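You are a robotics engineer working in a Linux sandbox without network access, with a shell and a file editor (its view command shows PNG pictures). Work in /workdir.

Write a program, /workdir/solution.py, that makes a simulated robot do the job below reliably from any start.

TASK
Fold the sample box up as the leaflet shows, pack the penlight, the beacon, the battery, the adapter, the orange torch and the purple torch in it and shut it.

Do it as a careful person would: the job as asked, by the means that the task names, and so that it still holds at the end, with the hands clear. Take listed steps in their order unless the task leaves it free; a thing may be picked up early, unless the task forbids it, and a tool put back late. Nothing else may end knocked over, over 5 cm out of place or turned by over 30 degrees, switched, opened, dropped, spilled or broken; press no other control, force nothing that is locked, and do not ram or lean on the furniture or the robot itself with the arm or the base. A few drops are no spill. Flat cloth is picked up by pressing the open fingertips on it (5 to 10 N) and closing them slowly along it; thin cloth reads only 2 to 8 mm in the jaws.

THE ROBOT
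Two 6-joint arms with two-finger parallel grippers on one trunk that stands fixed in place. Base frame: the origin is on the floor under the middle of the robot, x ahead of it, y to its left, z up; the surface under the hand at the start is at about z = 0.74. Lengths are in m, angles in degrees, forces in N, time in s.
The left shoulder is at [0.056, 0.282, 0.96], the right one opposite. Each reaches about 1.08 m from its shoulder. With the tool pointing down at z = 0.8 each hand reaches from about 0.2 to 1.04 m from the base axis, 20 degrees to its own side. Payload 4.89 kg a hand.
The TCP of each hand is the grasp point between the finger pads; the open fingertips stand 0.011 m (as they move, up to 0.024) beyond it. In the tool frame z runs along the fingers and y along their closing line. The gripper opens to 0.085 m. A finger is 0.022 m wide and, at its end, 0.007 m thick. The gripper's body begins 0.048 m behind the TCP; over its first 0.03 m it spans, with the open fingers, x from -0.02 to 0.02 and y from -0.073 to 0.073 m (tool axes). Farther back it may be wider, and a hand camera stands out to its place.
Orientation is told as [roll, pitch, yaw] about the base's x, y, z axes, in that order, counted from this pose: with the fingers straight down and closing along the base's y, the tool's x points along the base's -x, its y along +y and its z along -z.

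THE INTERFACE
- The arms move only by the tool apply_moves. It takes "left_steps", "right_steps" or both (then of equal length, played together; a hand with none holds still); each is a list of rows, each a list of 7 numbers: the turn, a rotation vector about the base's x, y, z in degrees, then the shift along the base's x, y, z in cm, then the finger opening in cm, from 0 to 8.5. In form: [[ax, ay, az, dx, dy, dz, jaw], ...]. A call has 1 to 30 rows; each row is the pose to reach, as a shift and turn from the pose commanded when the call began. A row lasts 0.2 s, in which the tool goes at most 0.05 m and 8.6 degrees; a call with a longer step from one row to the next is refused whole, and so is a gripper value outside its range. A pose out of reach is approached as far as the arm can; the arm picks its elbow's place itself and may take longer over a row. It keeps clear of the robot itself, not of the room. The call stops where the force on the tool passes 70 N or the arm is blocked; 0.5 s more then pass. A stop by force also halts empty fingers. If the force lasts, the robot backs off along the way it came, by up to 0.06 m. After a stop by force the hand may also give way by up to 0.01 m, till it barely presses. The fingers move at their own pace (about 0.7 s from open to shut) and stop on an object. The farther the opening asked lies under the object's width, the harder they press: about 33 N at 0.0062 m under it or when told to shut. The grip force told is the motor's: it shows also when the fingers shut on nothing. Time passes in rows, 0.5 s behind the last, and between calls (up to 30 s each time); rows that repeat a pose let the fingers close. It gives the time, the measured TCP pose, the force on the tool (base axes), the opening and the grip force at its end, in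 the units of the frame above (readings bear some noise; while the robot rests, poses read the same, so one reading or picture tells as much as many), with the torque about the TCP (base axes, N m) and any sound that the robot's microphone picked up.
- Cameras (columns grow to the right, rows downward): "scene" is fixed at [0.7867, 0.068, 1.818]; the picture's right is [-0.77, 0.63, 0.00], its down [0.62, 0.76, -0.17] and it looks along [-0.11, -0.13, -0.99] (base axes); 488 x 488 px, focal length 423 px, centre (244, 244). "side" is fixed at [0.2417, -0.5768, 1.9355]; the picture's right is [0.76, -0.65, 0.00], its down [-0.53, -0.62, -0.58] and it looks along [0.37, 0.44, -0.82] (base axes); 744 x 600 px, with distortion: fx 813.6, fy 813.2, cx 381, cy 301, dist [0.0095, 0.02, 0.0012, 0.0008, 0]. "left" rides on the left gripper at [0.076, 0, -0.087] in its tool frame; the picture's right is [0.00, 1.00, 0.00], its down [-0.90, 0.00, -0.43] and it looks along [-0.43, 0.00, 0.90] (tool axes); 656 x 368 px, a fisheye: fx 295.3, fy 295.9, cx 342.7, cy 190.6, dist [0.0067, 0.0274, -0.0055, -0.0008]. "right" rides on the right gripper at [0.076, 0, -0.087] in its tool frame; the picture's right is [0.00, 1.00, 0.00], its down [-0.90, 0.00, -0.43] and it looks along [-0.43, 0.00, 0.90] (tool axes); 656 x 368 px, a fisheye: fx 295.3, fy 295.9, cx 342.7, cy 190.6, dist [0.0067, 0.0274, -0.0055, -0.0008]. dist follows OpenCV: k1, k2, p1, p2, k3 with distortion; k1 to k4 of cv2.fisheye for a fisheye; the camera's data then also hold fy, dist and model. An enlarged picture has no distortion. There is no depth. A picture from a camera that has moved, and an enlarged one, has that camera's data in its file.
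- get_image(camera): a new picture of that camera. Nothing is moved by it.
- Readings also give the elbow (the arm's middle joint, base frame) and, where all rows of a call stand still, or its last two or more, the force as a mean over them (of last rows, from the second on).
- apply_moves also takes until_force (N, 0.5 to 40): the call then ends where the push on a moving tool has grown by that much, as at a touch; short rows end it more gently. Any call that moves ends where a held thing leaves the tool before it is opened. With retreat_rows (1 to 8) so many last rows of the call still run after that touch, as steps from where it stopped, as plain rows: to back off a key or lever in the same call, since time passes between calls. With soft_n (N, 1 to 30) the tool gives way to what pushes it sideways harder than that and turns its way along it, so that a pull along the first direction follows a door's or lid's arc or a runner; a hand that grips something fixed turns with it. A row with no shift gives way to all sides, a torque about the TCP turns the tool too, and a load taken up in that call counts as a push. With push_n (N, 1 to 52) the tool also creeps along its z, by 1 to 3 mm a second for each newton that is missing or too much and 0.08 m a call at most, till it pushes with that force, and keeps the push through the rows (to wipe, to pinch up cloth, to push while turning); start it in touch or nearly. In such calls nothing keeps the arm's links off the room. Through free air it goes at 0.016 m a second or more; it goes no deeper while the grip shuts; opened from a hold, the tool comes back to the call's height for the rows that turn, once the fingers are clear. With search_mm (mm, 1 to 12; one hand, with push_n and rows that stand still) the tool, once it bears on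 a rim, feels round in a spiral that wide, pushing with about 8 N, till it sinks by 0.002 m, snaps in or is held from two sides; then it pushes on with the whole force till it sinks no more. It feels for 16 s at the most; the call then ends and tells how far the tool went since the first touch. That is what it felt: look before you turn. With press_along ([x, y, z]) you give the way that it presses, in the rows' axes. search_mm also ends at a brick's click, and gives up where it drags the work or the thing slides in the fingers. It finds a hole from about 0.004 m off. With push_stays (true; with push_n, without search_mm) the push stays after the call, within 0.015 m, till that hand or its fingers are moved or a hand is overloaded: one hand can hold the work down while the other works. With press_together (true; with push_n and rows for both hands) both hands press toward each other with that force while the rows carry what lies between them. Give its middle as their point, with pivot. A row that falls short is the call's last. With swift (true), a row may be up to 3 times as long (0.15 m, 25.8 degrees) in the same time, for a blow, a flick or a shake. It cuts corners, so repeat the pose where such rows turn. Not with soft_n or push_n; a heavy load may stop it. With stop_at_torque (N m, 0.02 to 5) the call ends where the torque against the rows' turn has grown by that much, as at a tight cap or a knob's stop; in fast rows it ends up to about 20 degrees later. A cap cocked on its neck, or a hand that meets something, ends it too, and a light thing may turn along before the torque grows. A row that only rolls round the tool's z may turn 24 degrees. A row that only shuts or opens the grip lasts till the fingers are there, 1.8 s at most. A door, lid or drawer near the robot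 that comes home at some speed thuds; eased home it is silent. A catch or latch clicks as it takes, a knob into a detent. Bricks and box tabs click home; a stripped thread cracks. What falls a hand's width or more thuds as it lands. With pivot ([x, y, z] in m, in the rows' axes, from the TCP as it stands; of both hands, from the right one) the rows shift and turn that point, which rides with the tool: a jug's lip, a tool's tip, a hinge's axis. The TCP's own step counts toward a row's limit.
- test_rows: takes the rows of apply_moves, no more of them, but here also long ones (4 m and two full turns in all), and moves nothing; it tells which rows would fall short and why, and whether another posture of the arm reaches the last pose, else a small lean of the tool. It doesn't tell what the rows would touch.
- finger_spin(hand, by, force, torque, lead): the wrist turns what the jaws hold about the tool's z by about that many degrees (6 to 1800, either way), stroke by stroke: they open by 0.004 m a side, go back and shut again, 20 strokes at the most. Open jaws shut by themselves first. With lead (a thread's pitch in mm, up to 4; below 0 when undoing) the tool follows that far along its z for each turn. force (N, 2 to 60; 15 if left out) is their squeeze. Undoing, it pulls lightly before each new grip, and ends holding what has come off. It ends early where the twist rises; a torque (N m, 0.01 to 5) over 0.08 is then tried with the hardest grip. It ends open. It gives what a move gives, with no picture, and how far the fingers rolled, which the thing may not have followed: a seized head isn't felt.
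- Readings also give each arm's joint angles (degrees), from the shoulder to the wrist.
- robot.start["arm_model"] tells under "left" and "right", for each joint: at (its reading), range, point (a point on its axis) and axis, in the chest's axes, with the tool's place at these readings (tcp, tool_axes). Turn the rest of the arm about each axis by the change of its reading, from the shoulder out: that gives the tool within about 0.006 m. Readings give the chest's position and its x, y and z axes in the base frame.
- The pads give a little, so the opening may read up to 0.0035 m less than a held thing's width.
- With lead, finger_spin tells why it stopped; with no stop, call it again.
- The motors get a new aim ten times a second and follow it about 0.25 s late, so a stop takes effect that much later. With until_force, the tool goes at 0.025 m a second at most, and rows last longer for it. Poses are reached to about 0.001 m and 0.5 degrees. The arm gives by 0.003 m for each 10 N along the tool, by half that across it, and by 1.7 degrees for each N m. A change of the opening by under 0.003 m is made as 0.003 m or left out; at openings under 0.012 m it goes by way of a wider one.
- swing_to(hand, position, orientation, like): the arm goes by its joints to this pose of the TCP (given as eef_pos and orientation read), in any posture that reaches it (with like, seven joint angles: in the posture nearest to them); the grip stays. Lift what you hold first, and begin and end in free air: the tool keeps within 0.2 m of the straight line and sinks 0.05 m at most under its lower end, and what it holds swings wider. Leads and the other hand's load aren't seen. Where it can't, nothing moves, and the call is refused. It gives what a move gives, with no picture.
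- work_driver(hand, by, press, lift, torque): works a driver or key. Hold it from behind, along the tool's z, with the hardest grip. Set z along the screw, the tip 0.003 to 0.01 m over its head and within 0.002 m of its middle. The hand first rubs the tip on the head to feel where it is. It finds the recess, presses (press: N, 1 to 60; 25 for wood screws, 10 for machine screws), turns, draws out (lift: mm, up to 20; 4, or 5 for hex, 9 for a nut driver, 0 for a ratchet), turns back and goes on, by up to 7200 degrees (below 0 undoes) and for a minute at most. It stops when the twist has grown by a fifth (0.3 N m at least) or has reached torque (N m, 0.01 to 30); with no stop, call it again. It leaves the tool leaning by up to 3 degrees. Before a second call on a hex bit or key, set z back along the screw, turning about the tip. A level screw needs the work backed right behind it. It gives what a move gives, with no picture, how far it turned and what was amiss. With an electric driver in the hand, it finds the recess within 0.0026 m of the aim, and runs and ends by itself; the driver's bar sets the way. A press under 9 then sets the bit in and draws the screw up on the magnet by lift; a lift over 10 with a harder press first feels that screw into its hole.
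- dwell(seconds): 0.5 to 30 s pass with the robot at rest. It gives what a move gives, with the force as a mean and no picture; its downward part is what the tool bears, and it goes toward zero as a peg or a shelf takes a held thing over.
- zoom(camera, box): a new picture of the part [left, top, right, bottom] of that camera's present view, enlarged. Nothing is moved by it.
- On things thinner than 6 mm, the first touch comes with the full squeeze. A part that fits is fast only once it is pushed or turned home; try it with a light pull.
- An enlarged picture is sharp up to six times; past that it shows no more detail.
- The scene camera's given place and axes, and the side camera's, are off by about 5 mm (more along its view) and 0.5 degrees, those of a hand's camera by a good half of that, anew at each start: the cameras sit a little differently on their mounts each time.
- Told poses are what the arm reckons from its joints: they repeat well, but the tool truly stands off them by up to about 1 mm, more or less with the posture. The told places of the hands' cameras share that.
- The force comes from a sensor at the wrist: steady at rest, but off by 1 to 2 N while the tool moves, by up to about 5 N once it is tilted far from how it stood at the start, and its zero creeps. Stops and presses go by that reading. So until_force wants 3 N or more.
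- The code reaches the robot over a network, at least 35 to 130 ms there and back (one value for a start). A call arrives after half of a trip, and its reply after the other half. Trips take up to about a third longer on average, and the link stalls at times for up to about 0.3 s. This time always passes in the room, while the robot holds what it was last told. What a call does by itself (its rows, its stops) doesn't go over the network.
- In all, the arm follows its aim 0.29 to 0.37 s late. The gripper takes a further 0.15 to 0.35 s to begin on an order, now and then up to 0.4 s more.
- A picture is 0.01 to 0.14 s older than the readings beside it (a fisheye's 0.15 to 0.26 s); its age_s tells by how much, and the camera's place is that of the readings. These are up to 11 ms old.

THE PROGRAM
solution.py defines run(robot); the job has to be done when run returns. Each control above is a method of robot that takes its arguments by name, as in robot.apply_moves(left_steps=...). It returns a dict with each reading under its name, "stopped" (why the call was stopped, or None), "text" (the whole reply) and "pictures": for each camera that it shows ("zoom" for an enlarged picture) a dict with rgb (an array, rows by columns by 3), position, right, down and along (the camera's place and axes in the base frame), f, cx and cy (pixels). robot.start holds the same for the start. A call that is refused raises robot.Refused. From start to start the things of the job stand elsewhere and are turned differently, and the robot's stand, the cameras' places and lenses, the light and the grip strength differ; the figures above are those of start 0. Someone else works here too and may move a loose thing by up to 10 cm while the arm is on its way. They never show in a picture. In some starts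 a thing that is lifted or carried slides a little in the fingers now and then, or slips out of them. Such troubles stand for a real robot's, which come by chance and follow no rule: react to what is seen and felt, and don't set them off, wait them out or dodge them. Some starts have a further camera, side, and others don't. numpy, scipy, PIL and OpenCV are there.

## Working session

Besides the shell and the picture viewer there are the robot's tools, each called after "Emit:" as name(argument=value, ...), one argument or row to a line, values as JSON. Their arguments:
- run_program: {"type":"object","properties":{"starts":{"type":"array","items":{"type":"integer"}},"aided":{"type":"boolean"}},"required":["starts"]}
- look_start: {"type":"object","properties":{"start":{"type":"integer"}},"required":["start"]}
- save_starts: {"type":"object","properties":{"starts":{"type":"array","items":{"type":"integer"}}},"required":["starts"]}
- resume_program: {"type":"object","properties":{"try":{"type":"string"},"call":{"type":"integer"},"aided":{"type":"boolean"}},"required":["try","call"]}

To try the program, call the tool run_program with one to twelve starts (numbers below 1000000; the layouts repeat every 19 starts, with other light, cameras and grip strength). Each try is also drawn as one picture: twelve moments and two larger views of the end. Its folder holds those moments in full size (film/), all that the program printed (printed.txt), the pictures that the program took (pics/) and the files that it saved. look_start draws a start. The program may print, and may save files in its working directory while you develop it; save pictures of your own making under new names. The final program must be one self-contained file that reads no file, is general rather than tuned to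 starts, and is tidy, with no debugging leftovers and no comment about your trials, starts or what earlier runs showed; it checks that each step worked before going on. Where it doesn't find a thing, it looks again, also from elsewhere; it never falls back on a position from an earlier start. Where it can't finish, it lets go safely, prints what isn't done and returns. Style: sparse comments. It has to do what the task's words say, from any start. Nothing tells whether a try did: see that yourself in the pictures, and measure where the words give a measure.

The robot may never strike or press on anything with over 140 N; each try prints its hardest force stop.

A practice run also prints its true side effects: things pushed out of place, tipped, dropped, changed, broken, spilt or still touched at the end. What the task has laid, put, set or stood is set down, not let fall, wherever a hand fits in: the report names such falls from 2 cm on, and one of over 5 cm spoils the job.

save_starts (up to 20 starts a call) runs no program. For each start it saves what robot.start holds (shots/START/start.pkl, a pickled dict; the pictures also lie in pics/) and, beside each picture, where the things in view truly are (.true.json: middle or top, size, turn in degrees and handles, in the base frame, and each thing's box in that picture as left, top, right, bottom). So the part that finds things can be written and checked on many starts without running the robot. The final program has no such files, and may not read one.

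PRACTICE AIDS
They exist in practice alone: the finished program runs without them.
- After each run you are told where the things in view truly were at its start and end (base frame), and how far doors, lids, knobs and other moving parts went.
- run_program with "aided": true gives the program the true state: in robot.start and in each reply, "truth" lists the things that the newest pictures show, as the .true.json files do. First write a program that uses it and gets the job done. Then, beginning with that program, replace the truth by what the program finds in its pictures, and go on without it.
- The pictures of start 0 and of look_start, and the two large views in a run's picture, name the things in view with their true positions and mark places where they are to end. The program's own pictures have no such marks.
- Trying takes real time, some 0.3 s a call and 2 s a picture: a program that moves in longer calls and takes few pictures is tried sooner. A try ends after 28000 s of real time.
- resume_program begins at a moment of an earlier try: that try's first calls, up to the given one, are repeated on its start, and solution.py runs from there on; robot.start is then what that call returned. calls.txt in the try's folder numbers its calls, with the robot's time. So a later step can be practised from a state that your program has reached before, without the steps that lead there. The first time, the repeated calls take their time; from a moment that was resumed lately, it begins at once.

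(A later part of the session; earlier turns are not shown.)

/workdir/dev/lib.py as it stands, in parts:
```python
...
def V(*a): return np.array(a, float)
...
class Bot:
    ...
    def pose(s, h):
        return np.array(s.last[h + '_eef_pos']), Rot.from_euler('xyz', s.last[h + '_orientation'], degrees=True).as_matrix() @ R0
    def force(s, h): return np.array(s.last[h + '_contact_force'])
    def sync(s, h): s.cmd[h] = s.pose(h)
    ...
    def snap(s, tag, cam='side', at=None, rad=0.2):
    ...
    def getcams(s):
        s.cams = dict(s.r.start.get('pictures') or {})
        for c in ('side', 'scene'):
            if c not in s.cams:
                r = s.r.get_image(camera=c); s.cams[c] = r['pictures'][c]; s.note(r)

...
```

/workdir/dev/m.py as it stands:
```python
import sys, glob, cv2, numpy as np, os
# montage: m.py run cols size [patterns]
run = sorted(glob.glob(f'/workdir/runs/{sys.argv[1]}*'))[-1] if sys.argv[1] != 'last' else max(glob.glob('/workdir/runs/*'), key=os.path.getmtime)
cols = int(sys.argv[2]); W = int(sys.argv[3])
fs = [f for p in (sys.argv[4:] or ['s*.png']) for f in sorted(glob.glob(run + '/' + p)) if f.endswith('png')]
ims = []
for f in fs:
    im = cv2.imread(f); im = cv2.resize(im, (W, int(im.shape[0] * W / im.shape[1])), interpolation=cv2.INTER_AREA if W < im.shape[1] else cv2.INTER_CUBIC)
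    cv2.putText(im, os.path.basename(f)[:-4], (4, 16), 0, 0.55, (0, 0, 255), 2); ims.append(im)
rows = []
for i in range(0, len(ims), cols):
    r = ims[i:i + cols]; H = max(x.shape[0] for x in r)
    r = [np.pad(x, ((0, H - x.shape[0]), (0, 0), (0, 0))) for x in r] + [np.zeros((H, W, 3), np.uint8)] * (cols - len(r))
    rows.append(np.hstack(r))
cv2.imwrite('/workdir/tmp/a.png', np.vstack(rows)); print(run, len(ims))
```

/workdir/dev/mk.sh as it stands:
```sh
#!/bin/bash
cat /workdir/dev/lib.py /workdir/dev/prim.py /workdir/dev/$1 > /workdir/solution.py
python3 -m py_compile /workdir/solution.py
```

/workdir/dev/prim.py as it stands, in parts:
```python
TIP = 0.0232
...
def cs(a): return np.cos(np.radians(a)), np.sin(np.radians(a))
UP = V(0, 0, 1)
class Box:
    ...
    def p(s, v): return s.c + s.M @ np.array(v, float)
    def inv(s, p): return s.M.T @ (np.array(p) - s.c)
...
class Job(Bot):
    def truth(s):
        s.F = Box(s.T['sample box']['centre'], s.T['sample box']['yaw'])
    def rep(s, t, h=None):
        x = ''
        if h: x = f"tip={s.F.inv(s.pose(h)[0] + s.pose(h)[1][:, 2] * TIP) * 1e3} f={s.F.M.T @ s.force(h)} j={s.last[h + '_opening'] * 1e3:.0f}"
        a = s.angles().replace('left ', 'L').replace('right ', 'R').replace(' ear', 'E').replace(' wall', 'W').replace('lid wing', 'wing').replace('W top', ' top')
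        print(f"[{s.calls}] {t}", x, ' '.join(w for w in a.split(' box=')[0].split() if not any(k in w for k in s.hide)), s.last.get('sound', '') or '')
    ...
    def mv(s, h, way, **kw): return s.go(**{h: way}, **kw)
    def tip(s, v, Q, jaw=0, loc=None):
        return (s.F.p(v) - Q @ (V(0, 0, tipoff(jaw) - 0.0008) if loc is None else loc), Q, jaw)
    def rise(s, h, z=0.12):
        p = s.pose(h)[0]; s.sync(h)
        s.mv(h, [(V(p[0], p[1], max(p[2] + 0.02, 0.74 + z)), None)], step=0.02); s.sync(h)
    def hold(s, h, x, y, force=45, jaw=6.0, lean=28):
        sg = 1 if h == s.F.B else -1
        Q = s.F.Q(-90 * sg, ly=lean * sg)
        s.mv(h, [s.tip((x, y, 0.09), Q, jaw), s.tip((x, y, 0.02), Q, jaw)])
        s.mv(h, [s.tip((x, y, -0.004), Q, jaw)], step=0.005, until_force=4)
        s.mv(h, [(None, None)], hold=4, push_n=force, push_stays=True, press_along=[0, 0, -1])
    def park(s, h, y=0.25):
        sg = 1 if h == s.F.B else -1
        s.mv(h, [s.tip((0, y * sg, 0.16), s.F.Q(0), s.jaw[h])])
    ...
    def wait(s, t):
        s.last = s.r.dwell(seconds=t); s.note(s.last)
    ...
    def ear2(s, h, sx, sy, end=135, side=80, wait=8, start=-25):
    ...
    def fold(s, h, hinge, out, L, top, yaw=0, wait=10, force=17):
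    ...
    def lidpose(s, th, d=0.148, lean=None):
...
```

View /workdir/tmp/a.png

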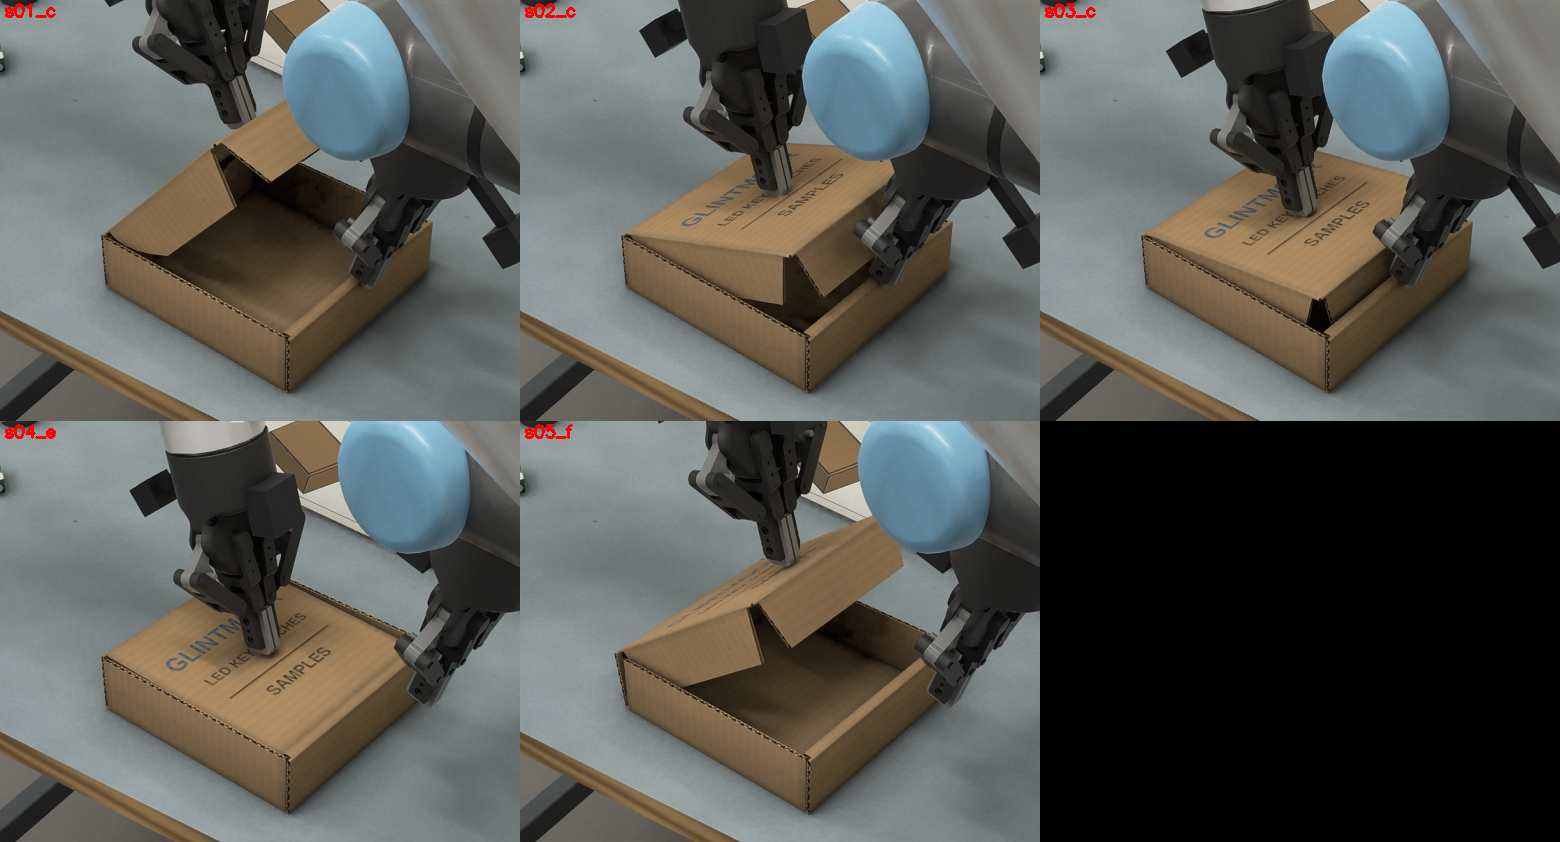

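```bash
cd /workdir; python3 - <<'E'
import json
t=json.load(open('shots/1/pics/000_scene.true.json'))
t=t if isinstance(t,list) else t.get('things',t)
for x in t: print(json.dumps(x)[:330])
E
tail -3 runs/030_start1/calls.txt; tail -1 runs/028_start1/calls.txt; cat runs/028_start1/printed.txt | cut -c1-200; ls start0/pics pics | head -30
```

```text
{"name": "sample box", "centre": [0.62, -0.182, 0.741], "size": [0.173, 0.183, 0.003], "yaw": -5.0, "tilt": 0, "foot_top_z": [0.74, 0.743], "box": [240, 248, 313, 319]}
{"name": "penlight", "centre": [0.651, 0.302, 0.749], "size": [0.116, 0.021, 0.018], "yaw": -40.0, "tilt": 0, "foot_top_z": [0.739, 0.758], "box": [114, 235, 135, 252]}
{"name": "sample box inside", "top": [0.62, -0.18, 0.743], "size": [0.146, 0.146], "yaw": -5.0}
{"name": "beacon", "centre": [0.884, 0.322, 0.753], "size": [0.044, 0.044, 0.026], "yaw": 3.0, "tilt": 0, "foot_top_z": [0.74, 0.766], "box": [140, 169, 153, 182]}
{"name": "battery", "centre": [0.758, 0.243, 0.748], "size": [0.048, 0.026, 0.017], "yaw": -129.0, "tilt": 0, "foot_top_z": [0.74, 0.757]}
{"name": "adapter", "centre": [0.814, -0.505, 0.751], "size": [0.06, 0.034, 0.022], "yaw": -67.0, "tilt": 0, "foot_top_z": [0.74, 0.762], "box": [379, 239, 400, 253]}
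{"name": "torch", "centre": [0.543, -0.462, 0.751], "size": [0.063, 0.026, 0.036], "yaw": -17.0, "tilt": 105, "foot_top_z": [0.732, 0.77], "box": [359, 316, 376, 339]}
{"name": "torch", "centre": [0.645, -0.481, 0.751], "size": [0.063, 0.026, 0.036], "yaw": -20.0, "tilt": 105, "foot_top_z": [0.732, 0.77], "box": [369, 285, 386, 306]}
{"name": "sample box lid flap", "centre": [0.648, 0.151, 0.741], "handles": [[0.649, 0.163, 0.741]], "moves": "turns", "axis": [1.0, -0.08, 0.0], "pivot": [0.647, 0.13, 0.741], "now": 0.0, "shut_open": [90.0, 0.0], "box": [161, 231, 190, 275]}
{"name": "sample box left lid wing", "centre": [0.539, 0.056, 0.741], "handles": [[0.526, 0.069, 0.741]], "moves": "turns", "axis": [0.08, 1.0, 0.0], "pivot": [0.558, 0.051, 0.741], "now": 0.0, "shut_open": [90.0, 0.0], "box": [173, 278, 223, 302]}
{"name": "sample box lid", "centre": [0.639, 0.044, 0.741], "moves": "turns", "axis": [1.0, -0.08, 0.0], "pivot": [0.632, -0.042, 0.741], "now": 0.0, "shut_open": [90.0, 0.0], "box": [171, 230, 241, 294]}
{"name": "sample box inner wall", "centre": [0.606, -0.353, 0.741], "handles": [[0.604, -0.369, 0.741]], "moves": "turns", "axis": [-1.0, 0.08, 0.0], "pivot": [0.608, -0.329, 0.741], "now": 0.0, "shut_open": [90.0, 0.0], "box": [318, 272, 345, 328]}
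{"name": "sample box wall top", "centre": [0.608, -0.326, 0.741], "moves": "turns", "axis": [-1.0, 0.08, 0.0], "pivot": [0.608, -0.322, 0.741], "now": -0.0, "shut_open": [90.0, 0.0], "box": [316, 271, 331, 324]}
{"name": "sample box right lid wing", "centre": [0.74, 0.039, 0.741], "handles": [[0.755, 0.049, 0.741]], "moves": "turns", "axis": [-0.08, -1.0, 0.0], "pivot": [0.721, 0.038, 0.741], "now": 0.0, "shut_open": [90.0, 0.0], "box": [193, 221, 240, 245]}
{"name": "sample box front wall", "centre": [0.61, -0.298, 0.741], "moves": "turns", "axis": [-1.0, 0.08, 0.0], "pivot": [0.612, -0.273, 0.741], "now": -0.0, "shut_open": [90.0, 0.0], "box": [299, 265, 329, 325]}
{"name": "sample box right front ear", "centre": [0.721, -0.308, 0.741], "handles": [[0.715, -0.331, 0.741]], "moves": "turns", "axis": [-1.0, 0.08, 0.0], "pivot": [0.724, -0.279, 0.741], "now": -0.0, "shut_open": [90.0, 0.0], "box": [313, 252, 334, 270]}
212 472.6 s zoom
213 474.3 s apply_moves
214 474.3 s zoom
190 438.7 s zoom
[9] ear tip=[-59.9  57.3  22.1] f=[ 0.5 -0.1 -0.5] j=0 backW=0 LbackE=158 RbackE=79 
[12] free tip=[-55.4 112.8  71. ] f=[-1.   0.3 -0.8] j=0 backW=0 LbackE=95 RbackE=79 
[14] ear tip=[59.5 57.4 21.3] f=[-0.7  0.4 -0.4] j=0 backW=0 LbackE=95 RbackE=159 
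[17] free tip=[ 55.1 113.   71.7] f=[ 0.4  0.4 -0.1] j=0 backW=0 LbackE=95 RbackE=95 
[20] grip tip=[  0.  313.5  16.4] f=[-0.   1.  -0.3] j=3 lid=-0 lid flap=90 Rwing=96 
[21] lift tip=[ -0.8 192.9 203.5] f=[ 2.3 -0.8 -2.4] j=3 lid=10 lid flap=73 Rwing=96 
[22] down tip=[  0.3 277.6 126.6] f=[ 1.7  0.9 -0.1] j=3 lid=3 lid flap=82 Rwing=96 
[24] free tip=[ -0.3 259.  172.6] f=[ 0.   0.8 -0.4] j=50 LbackE=95 lid flap=84 RbackE=95 
[26] behind tip=[ -0.5 325.6  40. ] f=[-0.  -0.6 -1.7] j=0 lid=-1 lid flap=84 RbackE=95 
[27] 60 tip=[ -0.4 200.6 165.9] f=[-0.7  0.  -2.5] j=0 lid=10 lid flap=84 Rwing=96 
[29] 105 tip=[ -0.4  61.8 196.4] f=[-0.2  1.4 -1.6] j=0 lid=14 lid flap=84 Rwing=96 
[32] back tip=[ -0.6 244.2 131.3] f=[ 0.1 -0.8 -1.6] j=0 lid=0 lid flap=84 Rwing=96 
[33] back tip=[ -0.6 244.2 131.3] f=[ 0.1 -0.8 -1.6] j=0 lid=0 lid flap=84 Rwing=96 
pics:

start0/pics:
000_left.json
000_left.png
000_right.json
000_right.png
000_scene.json
000_scene.png
000_side.json
000_side.png
```

```bash
cd /workdir/dev; cat > e12.py <<'E'
def run(robot):
    j = Job(robot); j.getcams(); j.truth(); F = j.F; A, B = F.A, F.B; s = j
    j.hide = ("side", "front", "inner", "top")
    Q = F.Q(90, ly=-20)
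    s.mv(A, [s.tip((0, -0.13, 0.09), Q), s.tip((0, -0.072, 0.075), Q)])
    s.mv(A, [s.tip((0, -0.072, 0.04), Q)], step=0.003, until_force=8); s.rep('A', A)
    s.mv(A, [s.tip((0, -0.072, 0.035), Q)], step=0.003, until_force=25); s.rep('A', A)
    s.wait(30); s.rep('A', A)
    s.rise(B, 0.16); s.park(B, 0.2)
    s.snap('f', 'side', F.p((0, 0.0, 0.06)), 0.16); s.rep('off', B)
    s.sync(A)
    for z in (0.056, 0.065, 0.08, 0.1, 0.13):
        s.mv(A, [s.tip((0, -0.072, z), Q)], step=0.01); s.rep(z, A)
    s.mv(A, [s.tip((0, -0.15, 0.15), Q)], step=0.02)
    s.snap('f', 'side', F.p((0, 0.0, 0.06)), 0.16); s.rep('off', B)
    s.snap('f', 'scene', F.p((0, 0.0, 0.06)), 0.16); s.rep('off', B)
E
./mk.sh e12.py
```

```text
(no output)
```

Emit:
resume_program(
  try="030_start1",
  call=210,
  aided=true,
)

```text
start 1: the program ran to its end; ended at 510 s after 17 calls; force stops 0; side effects: none; picture: runs/031_start1/film.png
truly, at the start (base frame, m): sample box middle [0.62, -0.182, 0.741], turned -5.0 degrees; penlight middle [0.651, 0.302, 0.749], turned -40.0 degrees; sample box inside top [0.62, -0.18, 0.743], turned -5.0 degrees; beacon middle [0.884, 0.322, 0.753], turned 3.0 degrees; battery middle [0.758, 0.243, 0.748], turned -129.0 degrees; adapter middle [0.814, -0.505, 0.751], turned -67.0 degrees; torch middle [0.543, -0.462, 0.751], turned -17.0 degrees; torch middle [0.645, -0.481, 0.751], turned -20.0 degrees; sample box lid flap middle [0.648, 0.151, 0.741], turned to 0.0 degrees (shut 90.0, open 0.0); sample box left lid wing middle [0.539, 0.056, 0.741], turned to 0.0 degrees (shut 90.0, open 0.0); sample box lid middle [0.639, 0.044, 0.741], turned to 0.0 degrees (shut 90.0, open 0.0); sample box inner wall middle [0.606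, -0.353, 0.741], turned to 0.0 degrees (shut 90.0, open 0.0); sample box wall top middle [0.608, -0.326, 0.741], turned to -0.0 degrees (shut 90.0, open 0.0); sample box right lid wing middle [0.74, 0.039, 0.741], turned to 0.0 degrees (shut 90.0, open 0.0); sample box front wall middle [0.61, -0.298, 0.741], turned to -0.0 degrees (shut 90.0, open 0.0); sample box right front ear middle [0.721, -0.308, 0.741], turned to -0.0 degrees (shut 90.0, open 0.0)
truly, at the end (base frame, m): sample box middle [0.629, -0.186, 0.741], turned -6.0 degrees; penlight middle [0.651, 0.302, 0.749], turned -40.0 degrees; sample box inside top [0.629, -0.184, 0.743], turned -6.0 degrees; beacon middle [0.884, 0.322, 0.753], turned 3.0 degrees; battery middle [0.758, 0.243, 0.748], turned -129.0 degrees; adapter middle [0.814, -0.505, 0.751], turned -67.0 degrees; torch middle [0.543, -0.462, 0.751], turned -17.0 degrees; torch middle [0.645, -0.481, 0.751], turned -20.0 degrees; sample box lid middle [0.639, -0.09, 0.862], turned to 56.2 degrees (shut 90.0, open 0.0); sample box wall top middle [0.619, -0.274, 0.791], turned to 88.3 degrees (shut 90.0, open 0.0); sample box lid flap middle [0.635, -0.133, 0.935], turned to 100.4 degrees (shut 90.0, open 0.0); sample box front wall middle [0.619, -0.277, 0.766], turned to 89.4 degrees (shut 90.0, open 0.0); sample box left lid wing middle [0.556, -0.1, 0.86], turned to 91.9 degrees (shut 90.0, open 0.0); sample box right lid wing middle [0.717, -0.117, 0.86], turned to 96.0 degrees (shut 90.0, open 0.0); sample box inner wall middle [0.62, -0.27, 0.767], turned to 90.9 degrees (shut 90.0, open 0.0); sample box back wall middle [0.64, -0.079, 0.761], turned to 51.2 degrees (shut 90.0, open 0.0)
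truly, parts that move: sample box lid flap turns from 90 (shut) to 0 (open) degrees: 0 at the start, 0 to 100.4 on the way, 100.4 at the end; sample box left lid wing turns from 90 (shut) to 0 (open) degrees: 0 at the start, 0 to 91.9 on the way, 91.9 at the end; sample box lid turns from 90 (shut) to 0 (open) degrees: 0 at the start, 0 to 92 on the way, 56.2 at the end; sample box inner wall turns from 90 (shut) to 0 (open) degrees: 0 at the start, 0 to 90.9 on the way, 90.9 at the end; sample box wall top turns from 90 (shut) to 0 (open) degrees: -0 at the start, -0 to 88.3 on the way, 88.3 at the end; sample box right lid wing turns from 90 (shut) to 0 (open) degrees: 0 at the start, 0 to 96.1 on the way, 96 at the end; sample box front wall turns from 90 (shut) to 0 (open) degrees: -0 at the start, -0 to 89.9 on the way, 89.4 at the end; sample box right front ear turns from 90 (shut) to 0 (open) degrees: -0 at the start, -0 to -0 on the way, -0 at the end
[4] A tip=[ -0.7 -71.5  48.8] f=[1.7 0.8 1.9] j=0 backW=91 Lwing=92 lid=92 lid flap=100 
[5] A tip=[ -0.1 -72.4  48.5] f=[2.  0.7 2.9] j=0 backW=90 Lwing=92 lid=92 lid flap=100 
[6] A tip=[ -0.1 -72.5  48.4] f=[1.4 0.3 3.4] j=0 backW=90 Lwing=92 lid=92 lid flap=100 
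[9] off tip=[ -0.3 200.4 159.5] f=[-0.2  0.1 -0.1] j=0 Lwing=92 lid=92 lid flap=100 Rwing=96 
[10] 0.056 tip=[ -0.5 -71.5  55.3] f=[1.9 0.5 1.3] j=0 Lwing=92 lid=92 lid flap=100 Rwing=96 
[11] 0.065 tip=[ -0.6 -71.6  63.8] f=[ 2.2 -0.4  0.8] j=0 Lwing=92 lid=89 lid flap=100 Rwing=96 
[12] 0.08 tip=[ -0.7 -71.5  79.5] f=[1.9 1.2 0.9] j=0 Lwing=92 lid=85 lid flap=100 Rwing=96 
[13] 0.1 tip=[ -0.7 -71.7  99.3] f=[1.8 0.4 0.5] j=0 Lwing=92 lid=78 lid flap=100 Rwing=96 
[14] 0.13 tip=[ -0.3 -71.7 129.1] f=[1.  0.3 0.3] j=0 Lwing=92 lid=57 lid flap=100 Rwing=96 
[16] off tip=[ -0.2 200.3 159.4] f=[-0.1  0.1  0. ] j=0 backW=51 Lwing=92 lid=56 lid flap=100 Rwing=96 
[17] off tip=[ -0.2 200.3 159.4] f=[-0.1  0.1  0. ] j=0 backW=51 Lwing=92 lid=56 lid flap=100 Rwing=96
```

```bash
cd /workdir/dev
cat >> prim.py <<'E'
    def lift2(s, top=60):
        F = s.F; B = F.B
        def at(a, jaw):
            e = V(0, 0.0916, 0.0015) + 0.222 * V(0, *cs(a)) + 0.019 * V(0, *cs(a + 62))
            return s.tip(e, F.Q(0, ly=20 - 0.9 * a), jaw)
        p = at(0, 3.6)
        s.mv(B, [(p[0] - p[1][:, 2] * 0.06, p[1], 3.6), p]); s.mv(B, [at(0, 0)], hold=4); s.rep('grip', B)
        s.mv(B, [at(a, 0) for a in range(5, top + 1, 5)], step=0.02, hold=1); s.rep('lift', B)
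        s.mv(B, [at(a, 0) for a in range(top - 5, top // 2 - 1, -5)], step=0.02, hold=1); s.rep('down', B)
        s.mv(B, [(None, None, 5.0)], hold=4); p, Q = s.cmd[B]
        s.mv(B, [(p - Q[:, 2] * 0.05, Q)]); s.rep('free', B)
E
cat > e13.py <<'E'
def run(robot):
    j = Job(robot); j.getcams(); j.truth(); F = j.F; A, B = F.A, F.B; s = j
    j.hide = ("side", "front", "inner", "top")
    s.rise(B); s.park(B, 0.2)
    s.hold(A, 0, -0.03, force=20, jaw=4, lean=25)
    for sx in (-1, 1): s.ear2(B, sx, 1, end=160, side=90, wait=10, start=70)
    s.park(B, 0.36); s.rise(A); s.truth()
    s.hold(A, -0.01, 0.185, force=40, jaw=5)
    s.fold(B, (0.082, 0.255), (1, 0), 0.040, 160); s.truth()
    s.fold(B, (-0.082, 0.255), (-1, 0), 0.040, 160); s.truth()
    s.fold(B, (0, 0.3136), (0, 1), 0.040, 92, yaw=-90, wait=0)
    s.rise(A); s.park(B, 0.3); s.truth()
    s.hold(A, 0, -0.03, force=20, jaw=4, lean=25)
    s.lift2(); F = s.F
    p = s.lidpose(20)
    s.mv(B, [(s.cmd[B][0] + F.M @ V(0, 0.08, 0), None, 0), (p[0] + F.M @ V(0, 0.06, 0.08), p[1], 0), (p[0] + F.M @ V(0, 0.03, -0.01), p[1], 0)]); s.rep('behind', B)
    s.mv(B, [s.lidpose(a) for a in range(20, 101, 5)], step=0.02); s.rep('100', B)
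    s.wait(5)
    s.mv(B, [s.lidpose(a) for a in range(95, 39, -5)], step=0.02); s.rep('back', B)
    s.snap('c', 'side', F.p((0, 0.05, 0.1)), 0.22); s.rep('back', B)
E
./mk.sh e13.py
```

```text
(no output)
```

Emit:
resume_program(
  try="024_start1",
  call=112,
  aided=true,
)

```text
start 1: the program ran to its end; ended at 389 s after 63 calls; force stops 0; side effects: sample box is still touched; picture: runs/032_start1/film.png
truly, at the start (base frame, m): sample box middle [0.62, -0.182, 0.741], turned -5.0 degrees; penlight middle [0.651, 0.302, 0.749], turned -40.0 degrees; sample box inside top [0.62, -0.18, 0.743], turned -5.0 degrees; beacon middle [0.884, 0.322, 0.753], turned 3.0 degrees; battery middle [0.758, 0.243, 0.748], turned -129.0 degrees; adapter middle [0.814, -0.505, 0.751], turned -67.0 degrees; torch middle [0.543, -0.462, 0.751], turned -17.0 degrees; torch middle [0.645, -0.481, 0.751], turned -20.0 degrees; sample box lid flap middle [0.648, 0.151, 0.741], turned to 0.0 degrees (shut 90.0, open 0.0); sample box left lid wing middle [0.539, 0.056, 0.741], turned to 0.0 degrees (shut 90.0, open 0.0); sample box lid middle [0.639, 0.044, 0.741], turned to 0.0 degrees (shut 90.0, open 0.0); sample box inner wall middle [0.606, -0.353, 0.741], turned to 0.0 degrees (shut 90.0, open 0.0); sample box wall top middle [0.608, -0.326, 0.741], turned to -0.0 degrees (shut 90.0, open 0.0); sample box right lid wing middle [0.74, 0.039, 0.741], turned to 0.0 degrees (shut 90.0, open 0.0); sample box front wall middle [0.61, -0.298, 0.741], turned to -0.0 degrees (shut 90.0, open 0.0); sample box right front ear middle [0.721, -0.308, 0.741], turned to -0.0 degrees (shut 90.0, open 0.0)
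truly, at the end (base frame, m): sample box middle [0.626, -0.185, 0.741], turned -6.0 degrees; penlight middle [0.651, 0.302, 0.749], turned -40.0 degrees; sample box inside top [0.626, -0.183, 0.743], turned -6.0 degrees; beacon middle [0.884, 0.322, 0.753], turned 3.0 degrees; battery middle [0.758, 0.243, 0.748], turned -129.0 degrees; adapter middle [0.814, -0.505, 0.751], turned -67.0 degrees; torch middle [0.543, -0.462, 0.751], turned -17.0 degrees; torch middle [0.645, -0.481, 0.751], turned -20.0 degrees; sample box inner wall middle [0.617, -0.269, 0.767], turned to 90.9 degrees (shut 90.0, open 0.0); sample box front wall middle [0.616, -0.276, 0.766], turned to 89.4 degrees (shut 90.0, open 0.0); sample box wall top middle [0.616, -0.273, 0.791], turned to 88.3 degrees (shut 90.0, open 0.0); sample box right side middle [0.712, -0.194, 0.766], turned to 90.1 degrees (shut 90.0, open 0.0); sample box left side middle [0.54, -0.176, 0.766], turned to 90.2 degrees (shut 90.0, open 0.0); sample box lid flap middle [0.659, 0.138, 0.777], turned to 47.9 degrees (shut 90.0, open 0.0); sample box lid middle [0.649, 0.041, 0.755], turned to -3.5 degrees (shut 90.0, open 0.0); sample box right back ear middle [0.693, -0.105, 0.766], turned to 94.9 degrees (shut 90.0, open 0.0)
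truly, parts that move: sample box lid flap turns from 90 (shut) to 0 (open) degrees: 0 at the start, 0 to 95.8 on the way, 47.9 at the end; sample box left lid wing turns from 90 (shut) to 0 (open) degrees: 0 at the start, 0 to 14.5 on the way, 0.8 at the end; sample box lid turns from 90 (shut) to 0 (open) degrees: 0 at the start, -4.4 to 10.8 on the way, -3.5 at the end; sample box inner wall turns from 90 (shut) to 0 (open) degrees: 0 at the start, 0 to 90.9 on the way, 90.9 at the end; sample box wall top turns from 90 (shut) to 0 (open) degrees: -0 at the start, -0 to 88.3 on the way, 88.3 at the end; sample box right lid wing turns from 90 (shut) to 0 (open) degrees: 0 at the start, 0 to 67.4 on the way, 61.8 at the end; sample box front wall turns from 90 (shut) to 0 (open) degrees: -0 at the start, -0 to 89.4 on the way, 89.4 at the end; sample box right front ear turns from 90 (shut) to 0 (open) degrees: -0 at the start, -0 to -0 on the way, -0 at the end
[9] ear tip=[-60.2  56.5  21.9] f=[ 1.1  0.5 -0.2] j=0 backW=0 LbackE=160 
[12] free tip=[-55.2 112.4  71.8] f=[ 0.5 -0.3 -0.6] j=0 backW=0 LbackE=95 
[14] ear tip=[58.8 56.8 21.7] f=[-1.   0.4 -0.6] j=0 backW=0 RbackE=159 
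[17] free tip=[ 54.7 112.9  72.2] f=[ 0.1 -0.5 -0.5] j=0 backW=0 RbackE=95 
SLIP
SLIP
[43] 90 tip=[  0.1 323.8  24.2] f=[-0.5  5.   2. ] j=0 backW=-0 LbackE=95 Lwing=1 lid=0 lid flap=96 RbackE=95 Rwing=62 
[44] over tip=[ -0.2 324.4  26.7] f=[-0.5  3.5 -1.8] j=0 backW=-0 LbackE=95 Lwing=1 lid=0 lid flap=94 RbackE=95 Rwing=62 
[46] free tip=[ -0.5 348.1  68.6] f=[ 0.2 -0.2 -0.2] j=0 backW=-0 LbackE=95 Lwing=1 lid=0 lid flap=49 RbackE=95 Rwing=62 
[54] grip tip=[  0.3 320.4  19. ] f=[-0.9 -6.7  1.9] j=3 lid=-0 lid flap=69 
[55] lift tip=[ -0.1 192.7 209.2] f=[-0.4  0.1 -1.5] j=3 lid=11 lid flap=61 
[56] down tip=[  0.5 282.7 130.8] f=[ 1.2 -2.6 -1.7] j=3 lid=3 lid flap=66 
[58] free tip=[  0.3 277.7 180.7] f=[ 0.4 -0.4 -0.4] j=50 LbackE=95 RbackE=95 
[59] behind tip=[  0.4 325.8  39.2] f=[ 0.2 -1.1 -1.5] j=0 lid=-4 lid flap=48 
[60] 100 tip=[  0.   75.1 197. ] f=[-0.6 -0.9 -1.8] j=0 LbackE=95 RbackE=95 
[62] back tip=[  0.2 257.4 115.3] f=[-0.2 -0.9 -1.8] j=0 lid=-4 lid flap=48 
[63] back tip=[  0.2 257.4 115.3] f=[-0.2 -0.9 -1.8] j=0 lid=-4 lid flap=48 RbackE=95
```

```bash
cd /workdir; python3 dev/m.py last 4 400 'film/*.png' 's*.png'; sed -n 112,176p runs/032_start1/calls.txt | tr '\n' ';' | cut -c1-2500
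```

```text
/workdir/runs/032_start1 13
112 243.4 s zoom;113 243.6 s get_image;114 243.6 s get_image;115 245.9 s apply_moves;116 249.0 s apply_moves;117 250.9 s apply_moves;118 252.4 s apply_moves;119 254.1 s apply_moves;120 255.9 s apply_moves;121 259.6 s apply_moves;122 270.1 s dwell;123 272.2 s apply_moves;124 273.3 s apply_moves;125 274.9 s apply_moves;126 278.6 s apply_moves;127 289.2 s dwell;128 291.2 s apply_moves;129 292.4 s apply_moves;130 294.6 s apply_moves;131 296.4 s apply_moves;132 298.7 s apply_moves;133 300.2 s apply_moves;134 301.9 s apply_moves;135 304.8 s apply_moves;136 307.1 s apply_moves;137 309.0 s apply_moves;138 310.4 s apply_moves;139 311.9 s apply_moves;140 314.0 s apply_moves;141 315.2 s apply_moves;142 317.7 s apply_moves;143 319.6 s apply_moves;144 321.4 s apply_moves;145 322.9 s apply_moves;146 324.4 s apply_moves;147 325.9 s apply_moves;148 329.3 s apply_moves;149 331.7 s apply_moves;150 333.5 s apply_moves;151 335.0 s apply_moves;152 336.4 s apply_moves;153 338.5 s apply_moves;154 339.8 s apply_moves;155 341.8 s apply_moves;156 342.9 s apply_moves;157 344.2 s apply_moves;158 345.0 s apply_moves;159 346.3 s apply_moves;160 347.6 s apply_moves;161 350.6 s apply_moves;162 352.9 s apply_moves;163 354.4 s apply_moves;164 356.1 s apply_moves;165 357.8 s apply_moves;166 359.4 s apply_moves;167 365.1 s apply_moves;168 368.4 s apply_moves;169 370.8 s apply_moves;170 371.9 s apply_moves;171 376.1 s apply_moves;172 380.4 s apply_moves;173 386.0 s dwell;174 389.1 s apply_moves;175 389.2 s zoom;
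```

View /workdir/tmp/a.png

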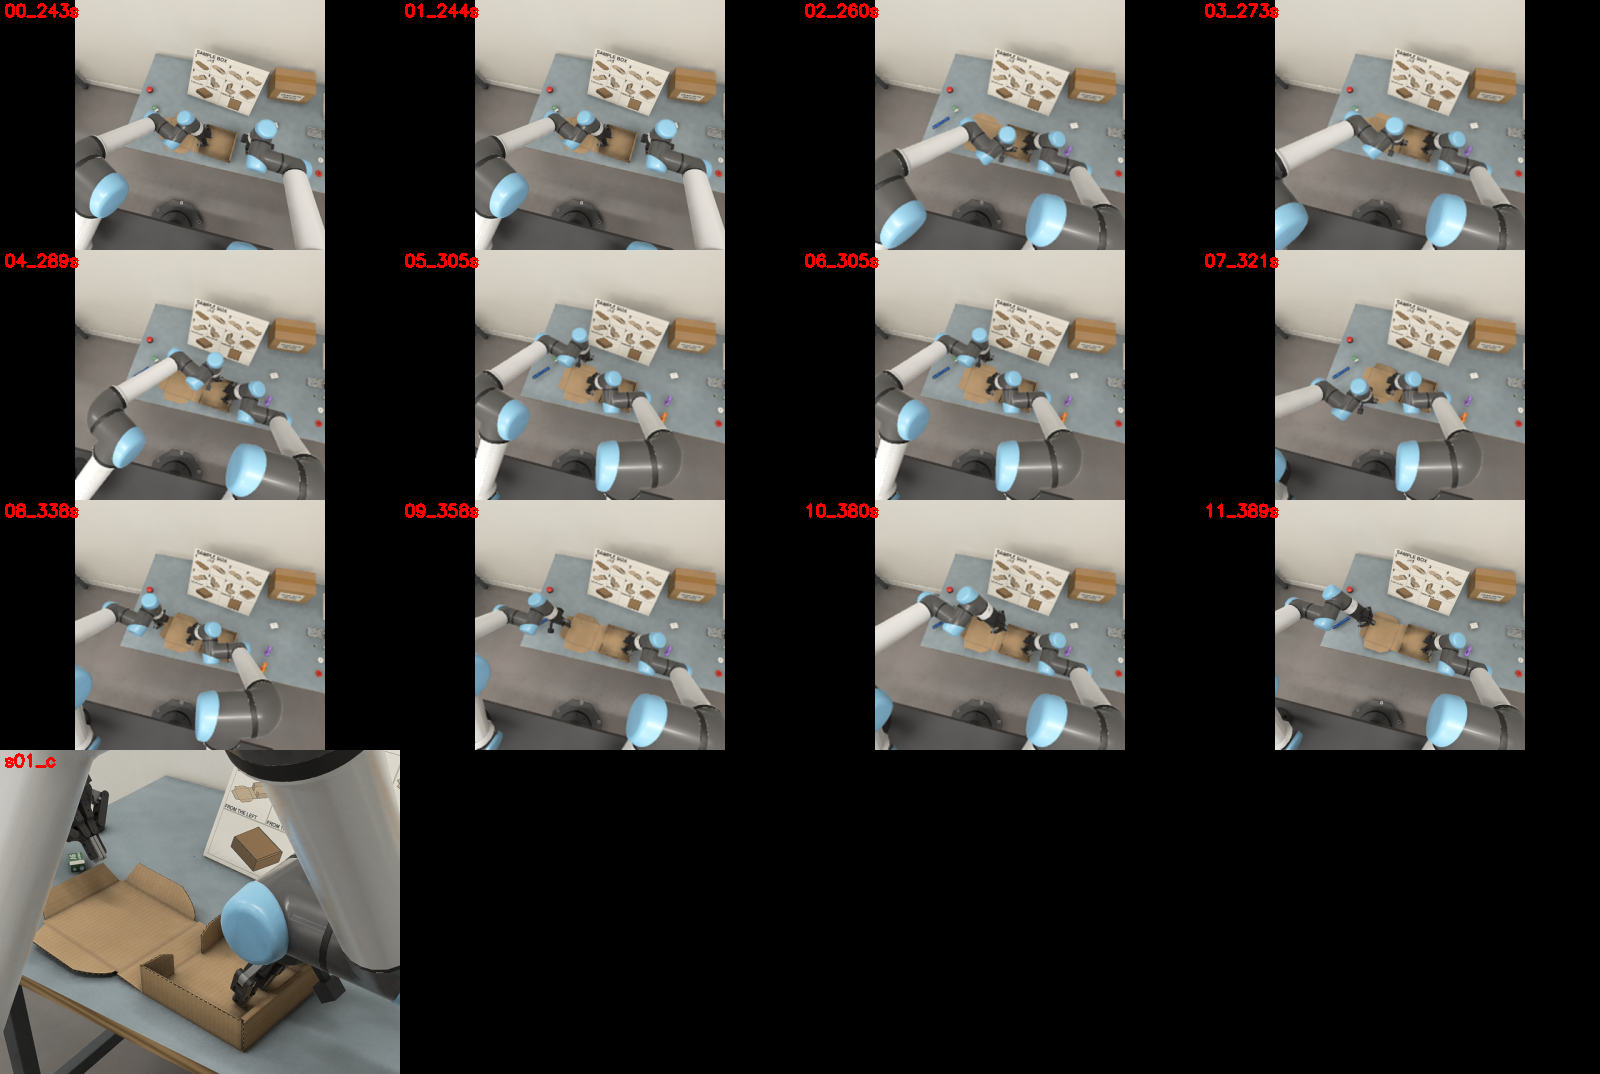

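```bash
cd /workdir/dev; cat > e14.py <<'E'
def run(robot):
    j = Job(robot); j.getcams(); j.truth(); F = j.F; A, B = F.A, F.B; s = j; h = B
    s.mv(A, [(None, None)], hold=4, push_n=50, push_stays=True, press_along=[0, 0, -1])
    def trial(name, hinge, out, L, force, yaw=0, press=0, lean=0, steps=(4, 9, 16, 24, 35)):
        hinge = V(*hinge, 0.0015); out = V(*out, 0)
        Q = F.Q(yaw, ly=-lean * out[1], lx=-lean * out[0])
        loc = V(-0.011 * np.sign((F.M @ out) @ Q[:, 0]), 0, TIP)
        at = lambda r, z: (F.p(hinge + out * r + UP * (z - 0.0015)) - Q @ loc, Q, 0)
        ray = lambda a: out * cs(a)[0] + UP * cs(a)[1]
        def polar(tag):
            p, Qn = s.pose(h); e = F.inv(p + Qn @ loc) - hinge
            r, a = np.hypot(e @ out, e[2]), np.degrees(np.arctan2(e[2], e @ out)); w = s.T[name]['now']; f = F.M.T @ s.force(h)
            tilt = np.degrees(np.arcsin((F.M.T @ Qn[:, 2]) @ out))
            print(f"{tag} r={r*1e3:.1f} z={(e[2]+.0015)*1e3:.1f} w={w:.1f}{'' if name in s.fresh else '?'} off={np.radians(a-w)*r*1e3:.1f} Fr={f@ray(w):.1f} Ft={-f@ray(w+90):.1f} tilt={tilt:.1f}")
            return r, a
        s.mv(h, [at(L + 0.004, 0.08), at(L + 0.004, 0.012)])
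        s.mv(h, [at(L + 0.004, -0.003)], step=0.002, until_force=3); polar('touch')
        s.mv(h, [(s.cmd[h][0] - UP * press, None)], hold=4, push_n=force, press_along=list(F.M @ -out))
        r, a = polar('push'); r0 = r; a0 = a
        for b in steps:
            b = b + a0
            p0 = s.cmd[h][0]; n = int(np.ceil(np.radians(b - a) * r / 0.004))
            s.mv(h, [(p0 + F.M @ (ray(t) - ray(a)) * r, None) for t in np.linspace(a, b, n + 1)[1:]], hold=1, push_n=force, press_along=list(F.M @ -ray((a + b) / 2)))
            r, a = polar('arc')
            if r < r0 * 0.8: print('SLIP'); break
        s.mv(h, [(s.cmd[h][0] + F.M @ out * 0.015, None)], step=0.005); s.sync(h); polar('free')
        s.rise(h, 0.08); print(s.T['sample box']['centre'], s.T['lid']['centre'])
    trial('right lid wing', (0.082, 0.255), (1, 0), 0.04, 17)
    trial('left lid wing', (-0.082, 0.255), (-1, 0), 0.04, 26)
    trial('lid flap', (0, 0.3136), (0, 1), 0.04, 26, yaw=-90, press=0.002)
E
./mk.sh e14.py
```

```text
(no output)
```

Emit:
resume_program(
  try="032_start1",
  call=134,
  aided=true,
)

```text
start 1: the program ran to its end; ended at 350 s after 33 calls; force stops 0; side effects: sample box lid is still touched; picture: runs/033_start1/film.png
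truly, at the start (base frame, m): sample box middle [0.62, -0.182, 0.741], turned -5.0 degrees; penlight middle [0.651, 0.302, 0.749], turned -40.0 degrees; sample box inside top [0.62, -0.18, 0.743], turned -5.0 degrees; beacon middle [0.884, 0.322, 0.753], turned 3.0 degrees; battery middle [0.758, 0.243, 0.748], turned -129.0 degrees; adapter middle [0.814, -0.505, 0.751], turned -67.0 degrees; torch middle [0.543, -0.462, 0.751], turned -17.0 degrees; torch middle [0.645, -0.481, 0.751], turned -20.0 degrees; sample box lid flap middle [0.648, 0.151, 0.741], turned to 0.0 degrees (shut 90.0, open 0.0); sample box left lid wing middle [0.539, 0.056, 0.741], turned to 0.0 degrees (shut 90.0, open 0.0); sample box lid middle [0.639, 0.044, 0.741], turned to 0.0 degrees (shut 90.0, open 0.0); sample box inner wall middle [0.606, -0.353, 0.741], turned to 0.0 degrees (shut 90.0, open 0.0); sample box wall top middle [0.608, -0.326, 0.741], turned to -0.0 degrees (shut 90.0, open 0.0); sample box right lid wing middle [0.74, 0.039, 0.741], turned to 0.0 degrees (shut 90.0, open 0.0); sample box front wall middle [0.61, -0.298, 0.741], turned to -0.0 degrees (shut 90.0, open 0.0); sample box right front ear middle [0.721, -0.308, 0.741], turned to -0.0 degrees (shut 90.0, open 0.0)
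truly, at the end (base frame, m): sample box middle [0.628, -0.187, 0.742], turned -7.0 degrees; penlight middle [0.651, 0.302, 0.749], turned -40.0 degrees; sample box inside top [0.628, -0.185, 0.743], turned -7.0 degrees; beacon middle [0.884, 0.322, 0.753], turned 3.0 degrees; battery middle [0.758, 0.243, 0.748], turned -129.0 degrees; adapter middle [0.814, -0.505, 0.751], turned -67.0 degrees; torch middle [0.543, -0.462, 0.751], turned -17.0 degrees; torch middle [0.645, -0.481, 0.751], turned -20.0 degrees; sample box lid middle [0.655, 0.039, 0.741], turned to 0.2 degrees (shut 90.0, open 0.0); sample box back wall middle [0.642, -0.071, 0.741], turned to -0.2 degrees (shut 90.0, open 0.0); sample box lid flap middle [0.668, 0.144, 0.746], turned to 13.9 degrees (shut 90.0, open 0.0); sample box left back ear middle [0.58, -0.095, 0.766], turned to 95.2 degrees (shut 90.0, open 0.0); sample box left lid wing middle [0.555, 0.054, 0.744], turned to 8.6 degrees (shut 90.0, open 0.0); sample box right back ear middle [0.697, -0.109, 0.766], turned to 94.9 degrees (shut 90.0, open 0.0); sample box right lid wing middle [0.755, 0.03, 0.746], turned to 15.5 degrees (shut 90.0, open 0.0); sample box left side middle [0.542, -0.177, 0.766], turned to 90.3 degrees (shut 90.0, open 0.0)
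truly, parts that move: sample box lid flap turns from 90 (shut) to 0 (open) degrees: 0 at the start, 0 to 36.9 on the way, 13.9 at the end; sample box left lid wing turns from 90 (shut) to 0 (open) degrees: 0 at the start, 0 to 28.3 on the way, 8.6 at the end; sample box lid turns from 90 (shut) to 0 (open) degrees: 0 at the start, -0.3 to 0.3 on the way, 0.2 at the end; sample box inner wall turns from 90 (shut) to 0 (open) degrees: 0 at the start, 0 to 90.9 on the way, 90.9 at the end; sample box wall top turns from 90 (shut) to 0 (open) degrees: -0 at the start, -0 to 88.3 on the way, 88.3 at the end; sample box right lid wing turns from 90 (shut) to 0 (open) degrees: 0 at the start, 0 to 39.1 on the way, 15.5 at the end; sample box front wall turns from 90 (shut) to 0 (open) degrees: -0 at the start, -0 to 89.4 on the way, 89.4 at the end; sample box right front ear turns from 90 (shut) to 0 (open) degrees: -0 at the start, -0 to -0 on the way, -0 at the end
touch r=45.1 z=0.7 w=0.3 off=-1.0 Fr=-0.4 Ft=-0.4 tilt=0.0
push r=40.1 z=2.8 w=3.2 off=-0.9 Fr=16.6 Ft=1.0 tilt=1.1
arc r=40.0 z=4.6 w=5.6 off=-0.8 Fr=16.9 Ft=2.7 tilt=1.1
arc r=40.0 z=9.0 w=11.9 off=-0.8 Fr=15.9 Ft=4.8 tilt=1.2
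arc r=39.8 z=13.6 w=18.7 off=-0.7 Fr=16.7 Ft=6.2 tilt=1.2
arc r=40.0 z=20.4 w=28.9 off=-0.5 Fr=15.0 Ft=6.3 tilt=1.2
arc r=39.9 z=26.2 w=39.1 off=-0.6 Fr=15.7 Ft=5.8 tilt=1.2
free r=44.6 z=22.1 w=15.5 off=9.4 Fr=-0.4 Ft=0.8 tilt=-0.1
[0.625, -0.184, 0.742] [0.644, 0.043, 0.741]
touch r=43.7 z=0.7 w=0.6 off=-1.3 Fr=0.5 Ft=-1.4 tilt=-0.0
push r=38.1 z=0.7 w=0.2 off=-1.0 Fr=21.9 Ft=-6.2 tilt=1.2
arc r=36.2 z=1.2 w=1.0 off=-1.0 Fr=20.5 Ft=0.3 tilt=1.3
arc r=33.5 z=5.8 w=7.4 off=0.0 Fr=20.4 Ft=3.6 tilt=1.5
arc r=32.1 z=8.5 w=11.4 off=0.7 Fr=21.5 Ft=5.4 tilt=1.6
arc r=31.1 z=14.7 w=20.1 off=2.7 Fr=23.5 Ft=7.5 tilt=1.7
arc r=30.5 z=20.1 w=28.3 off=4.9 Fr=26.2 Ft=6.3 tilt=1.6
free r=35.6 z=20.5 w=8.6 off=14.7 Fr=-0.1 Ft=0.1 tilt=0.0
[0.628, -0.186, 0.742] [0.655, 0.039, 0.741]
touch r=43.9 z=0.8 w=0.1 off=-0.8 Fr=-0.3 Ft=-1.4 tilt=-0.0
push r=38.7 z=0.8 w=0.0 off=-0.7 Fr=25.5 Ft=-6.8 tilt=1.3
arc r=38.6 z=1.0 w=0.5 off=-0.8 Fr=25.1 Ft=-0.9 tilt=1.4
arc r=38.3 z=6.6 w=8.6 off=-0.6 Fr=24.7 Ft=2.8 tilt=1.4
arc r=38.4 z=12.5 w=16.8 off=-0.1 Fr=25.3 Ft=4.7 tilt=1.5
arc r=38.4 z=17.4 w=24.4 off=0.1 Fr=25.8 Ft=5.2 tilt=1.4
arc r=38.5 z=25.1 w=36.9 off=0.6 Fr=25.9 Ft=5.6 tilt=1.2
free r=41.1 z=20.5 w=13.9 off=9.8 Fr=-0.6 Ft=-0.1 tilt=-0.1
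[0.628, -0.187, 0.742] [0.655, 0.039, 0.741]
```

```bash
cd /workdir/dev
cat >> prim.py <<'E'
    def truth(s):
        c = V(*s.T['sample box']['centre']); yaw = s.T['sample box']['yaw']
        for n in ('lid', 'lid flap'):
            if n in s.fresh and 'sample box' in s.fresh:
                d = V(*s.T[n]['centre']) - c
                if np.hypot(*d[:2]) > 0.15: yaw = np.degrees(np.arctan2(d[1], d[0])) - 90
        s.F = Box(c, yaw)
    def relook(s):
        s.snap('look', 'side', s.F.p((0, 0.1, 0.0)), 0.3); s.truth(); return s.F
    def fold2(s, h, hinge, out, L, top, slide=(0, 0), yaw=0, wait=10, force=21):
        F = s.F; Q = F.Q(yaw); o = V(*out, 0); H = V(*hinge, 0.0015); zc = L * 0.68
        loc = V(-0.011 * np.sign((F.M @ o) @ Q[:, 0]), 0, TIP)
        ray = lambda a: o * cs(a)[0] + UP * cs(a)[1]
        put = lambda v: (F.p(v) - Q @ loc, Q, 0)
        def polar():
            p, Qn = s.pose(h); e = F.inv(p + Qn @ loc) - H
            return np.hypot(e @ o, e[2]), np.degrees(np.arctan2(e[2], e @ o))
        e = H + o * (L + 0.005)
        s.mv(h, [put(e + UP * 0.08), put(e + UP * 0.008)])
        s.mv(h, [put(e - UP * 0.005)], step=0.002, until_force=3)
        s.mv(h, [(None, None)], hold=4, push_n=force, press_along=list(F.M @ -o))
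        r, a = polar(); print(f'edge {(r - L) * 1e3:.1f}', end=' ')
        for b in (14, 36, 58):
            p0 = s.cmd[h][0]; n = int(np.ceil(np.radians(b - a) * r / 0.004))
            s.mv(h, [(p0 + F.M @ (ray(t) - ray(a)) * r, None) for t in np.linspace(a, b, n + 1)[1:]], push_n=force, press_along=list(F.M @ -ray((a + b) / 2)))
            r, a = polar(); print(f'{(r - L) * 1e3:.1f}/{a:.0f}', end=' ')
        def at(a):
            c, n = cs(a); z = min(zc, L * 0.8 * n - 0.0015 * c) if a > 90 else zc
            r = L * c + 0.0015 * n if a < 90 else (z + 0.0015 * c) * c / n + 0.0015 * n
            return put(H + o * r + UP * z + V(*slide, 0) * np.clip((a - 65) / 35, 0, 1))
        s.mv(h, [at(a) for a in (65, 72, 80, 90)], step=0.008, hold=1); s.rep('90', h)
        s.sync(h)
        s.mv(h, [at(a) for a in list(range(100, top, 10)) + [top]], step=0.008, hold=1)
        if wait: s.wait(wait)
        s.rep('over', h)
        s.mv(h, [at(a) for a in range(top - 10, min(75, int(top * 0.5)), -15)][:-1] + [put(H + o * L * cs(top * 0.45)[0] + UP * zc + V(*slide, 0))], step=0.012)
        s.mv(h, [(s.cmd[h][0] + UP * 0.04, None)]); s.sync(h); s.rep('free', h)
E
cat > e13.py <<'E'
def run(robot):
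    j = Job(robot); j.getcams(); j.truth(); F = j.F; A, B = F.A, F.B; s = j
    j.hide = ("side", "front", "inner", "top", "E")
    s.rise(A); s.relook()
    s.hold(A, 0, 0.20, force=50, jaw=3)
    s.fold2(B, (0.082, 0.215), (1, 0), 0.040, 160, slide=(0, 0.06))
    s.fold2(B, (-0.082, 0.215), (-1, 0), 0.040, 160, slide=(0, 0.06))
    s.fold2(B, (0, 0.3136), (0, 1), 0.040, 92, yaw=-90, wait=0)
    s.rise(A); s.park(B, 0.3); F = s.relook(); print(F.c, F.M[:, 1] * 100)
    s.hold(A, 0, -0.03, force=20, jaw=4, lean=25)
    s.lift2()
    p = s.lidpose(15)
    s.mv(B, [(s.cmd[B][0] + F.M @ V(0, 0.08, 0), None, 0), (p[0] + F.M @ V(0, 0.085, 0.08), p[1], 0), (p[0] + F.M @ V(0, 0.06, 0.005), p[1], 0)]); s.rep('behind', B)
    s.mv(B, [s.lidpose(a) for a in range(15, 101, 5)], step=0.02); s.rep('100', B)
    s.wait(5)
    s.mv(B, [s.lidpose(a) for a in range(95, 39, -5)], step=0.02); s.rep('back', B)
    s.snap('c', 'side', F.p((0, 0.05, 0.1)), 0.22); s.rep('back', B)
E
./mk.sh e13.py
```

```text
(no output)
```

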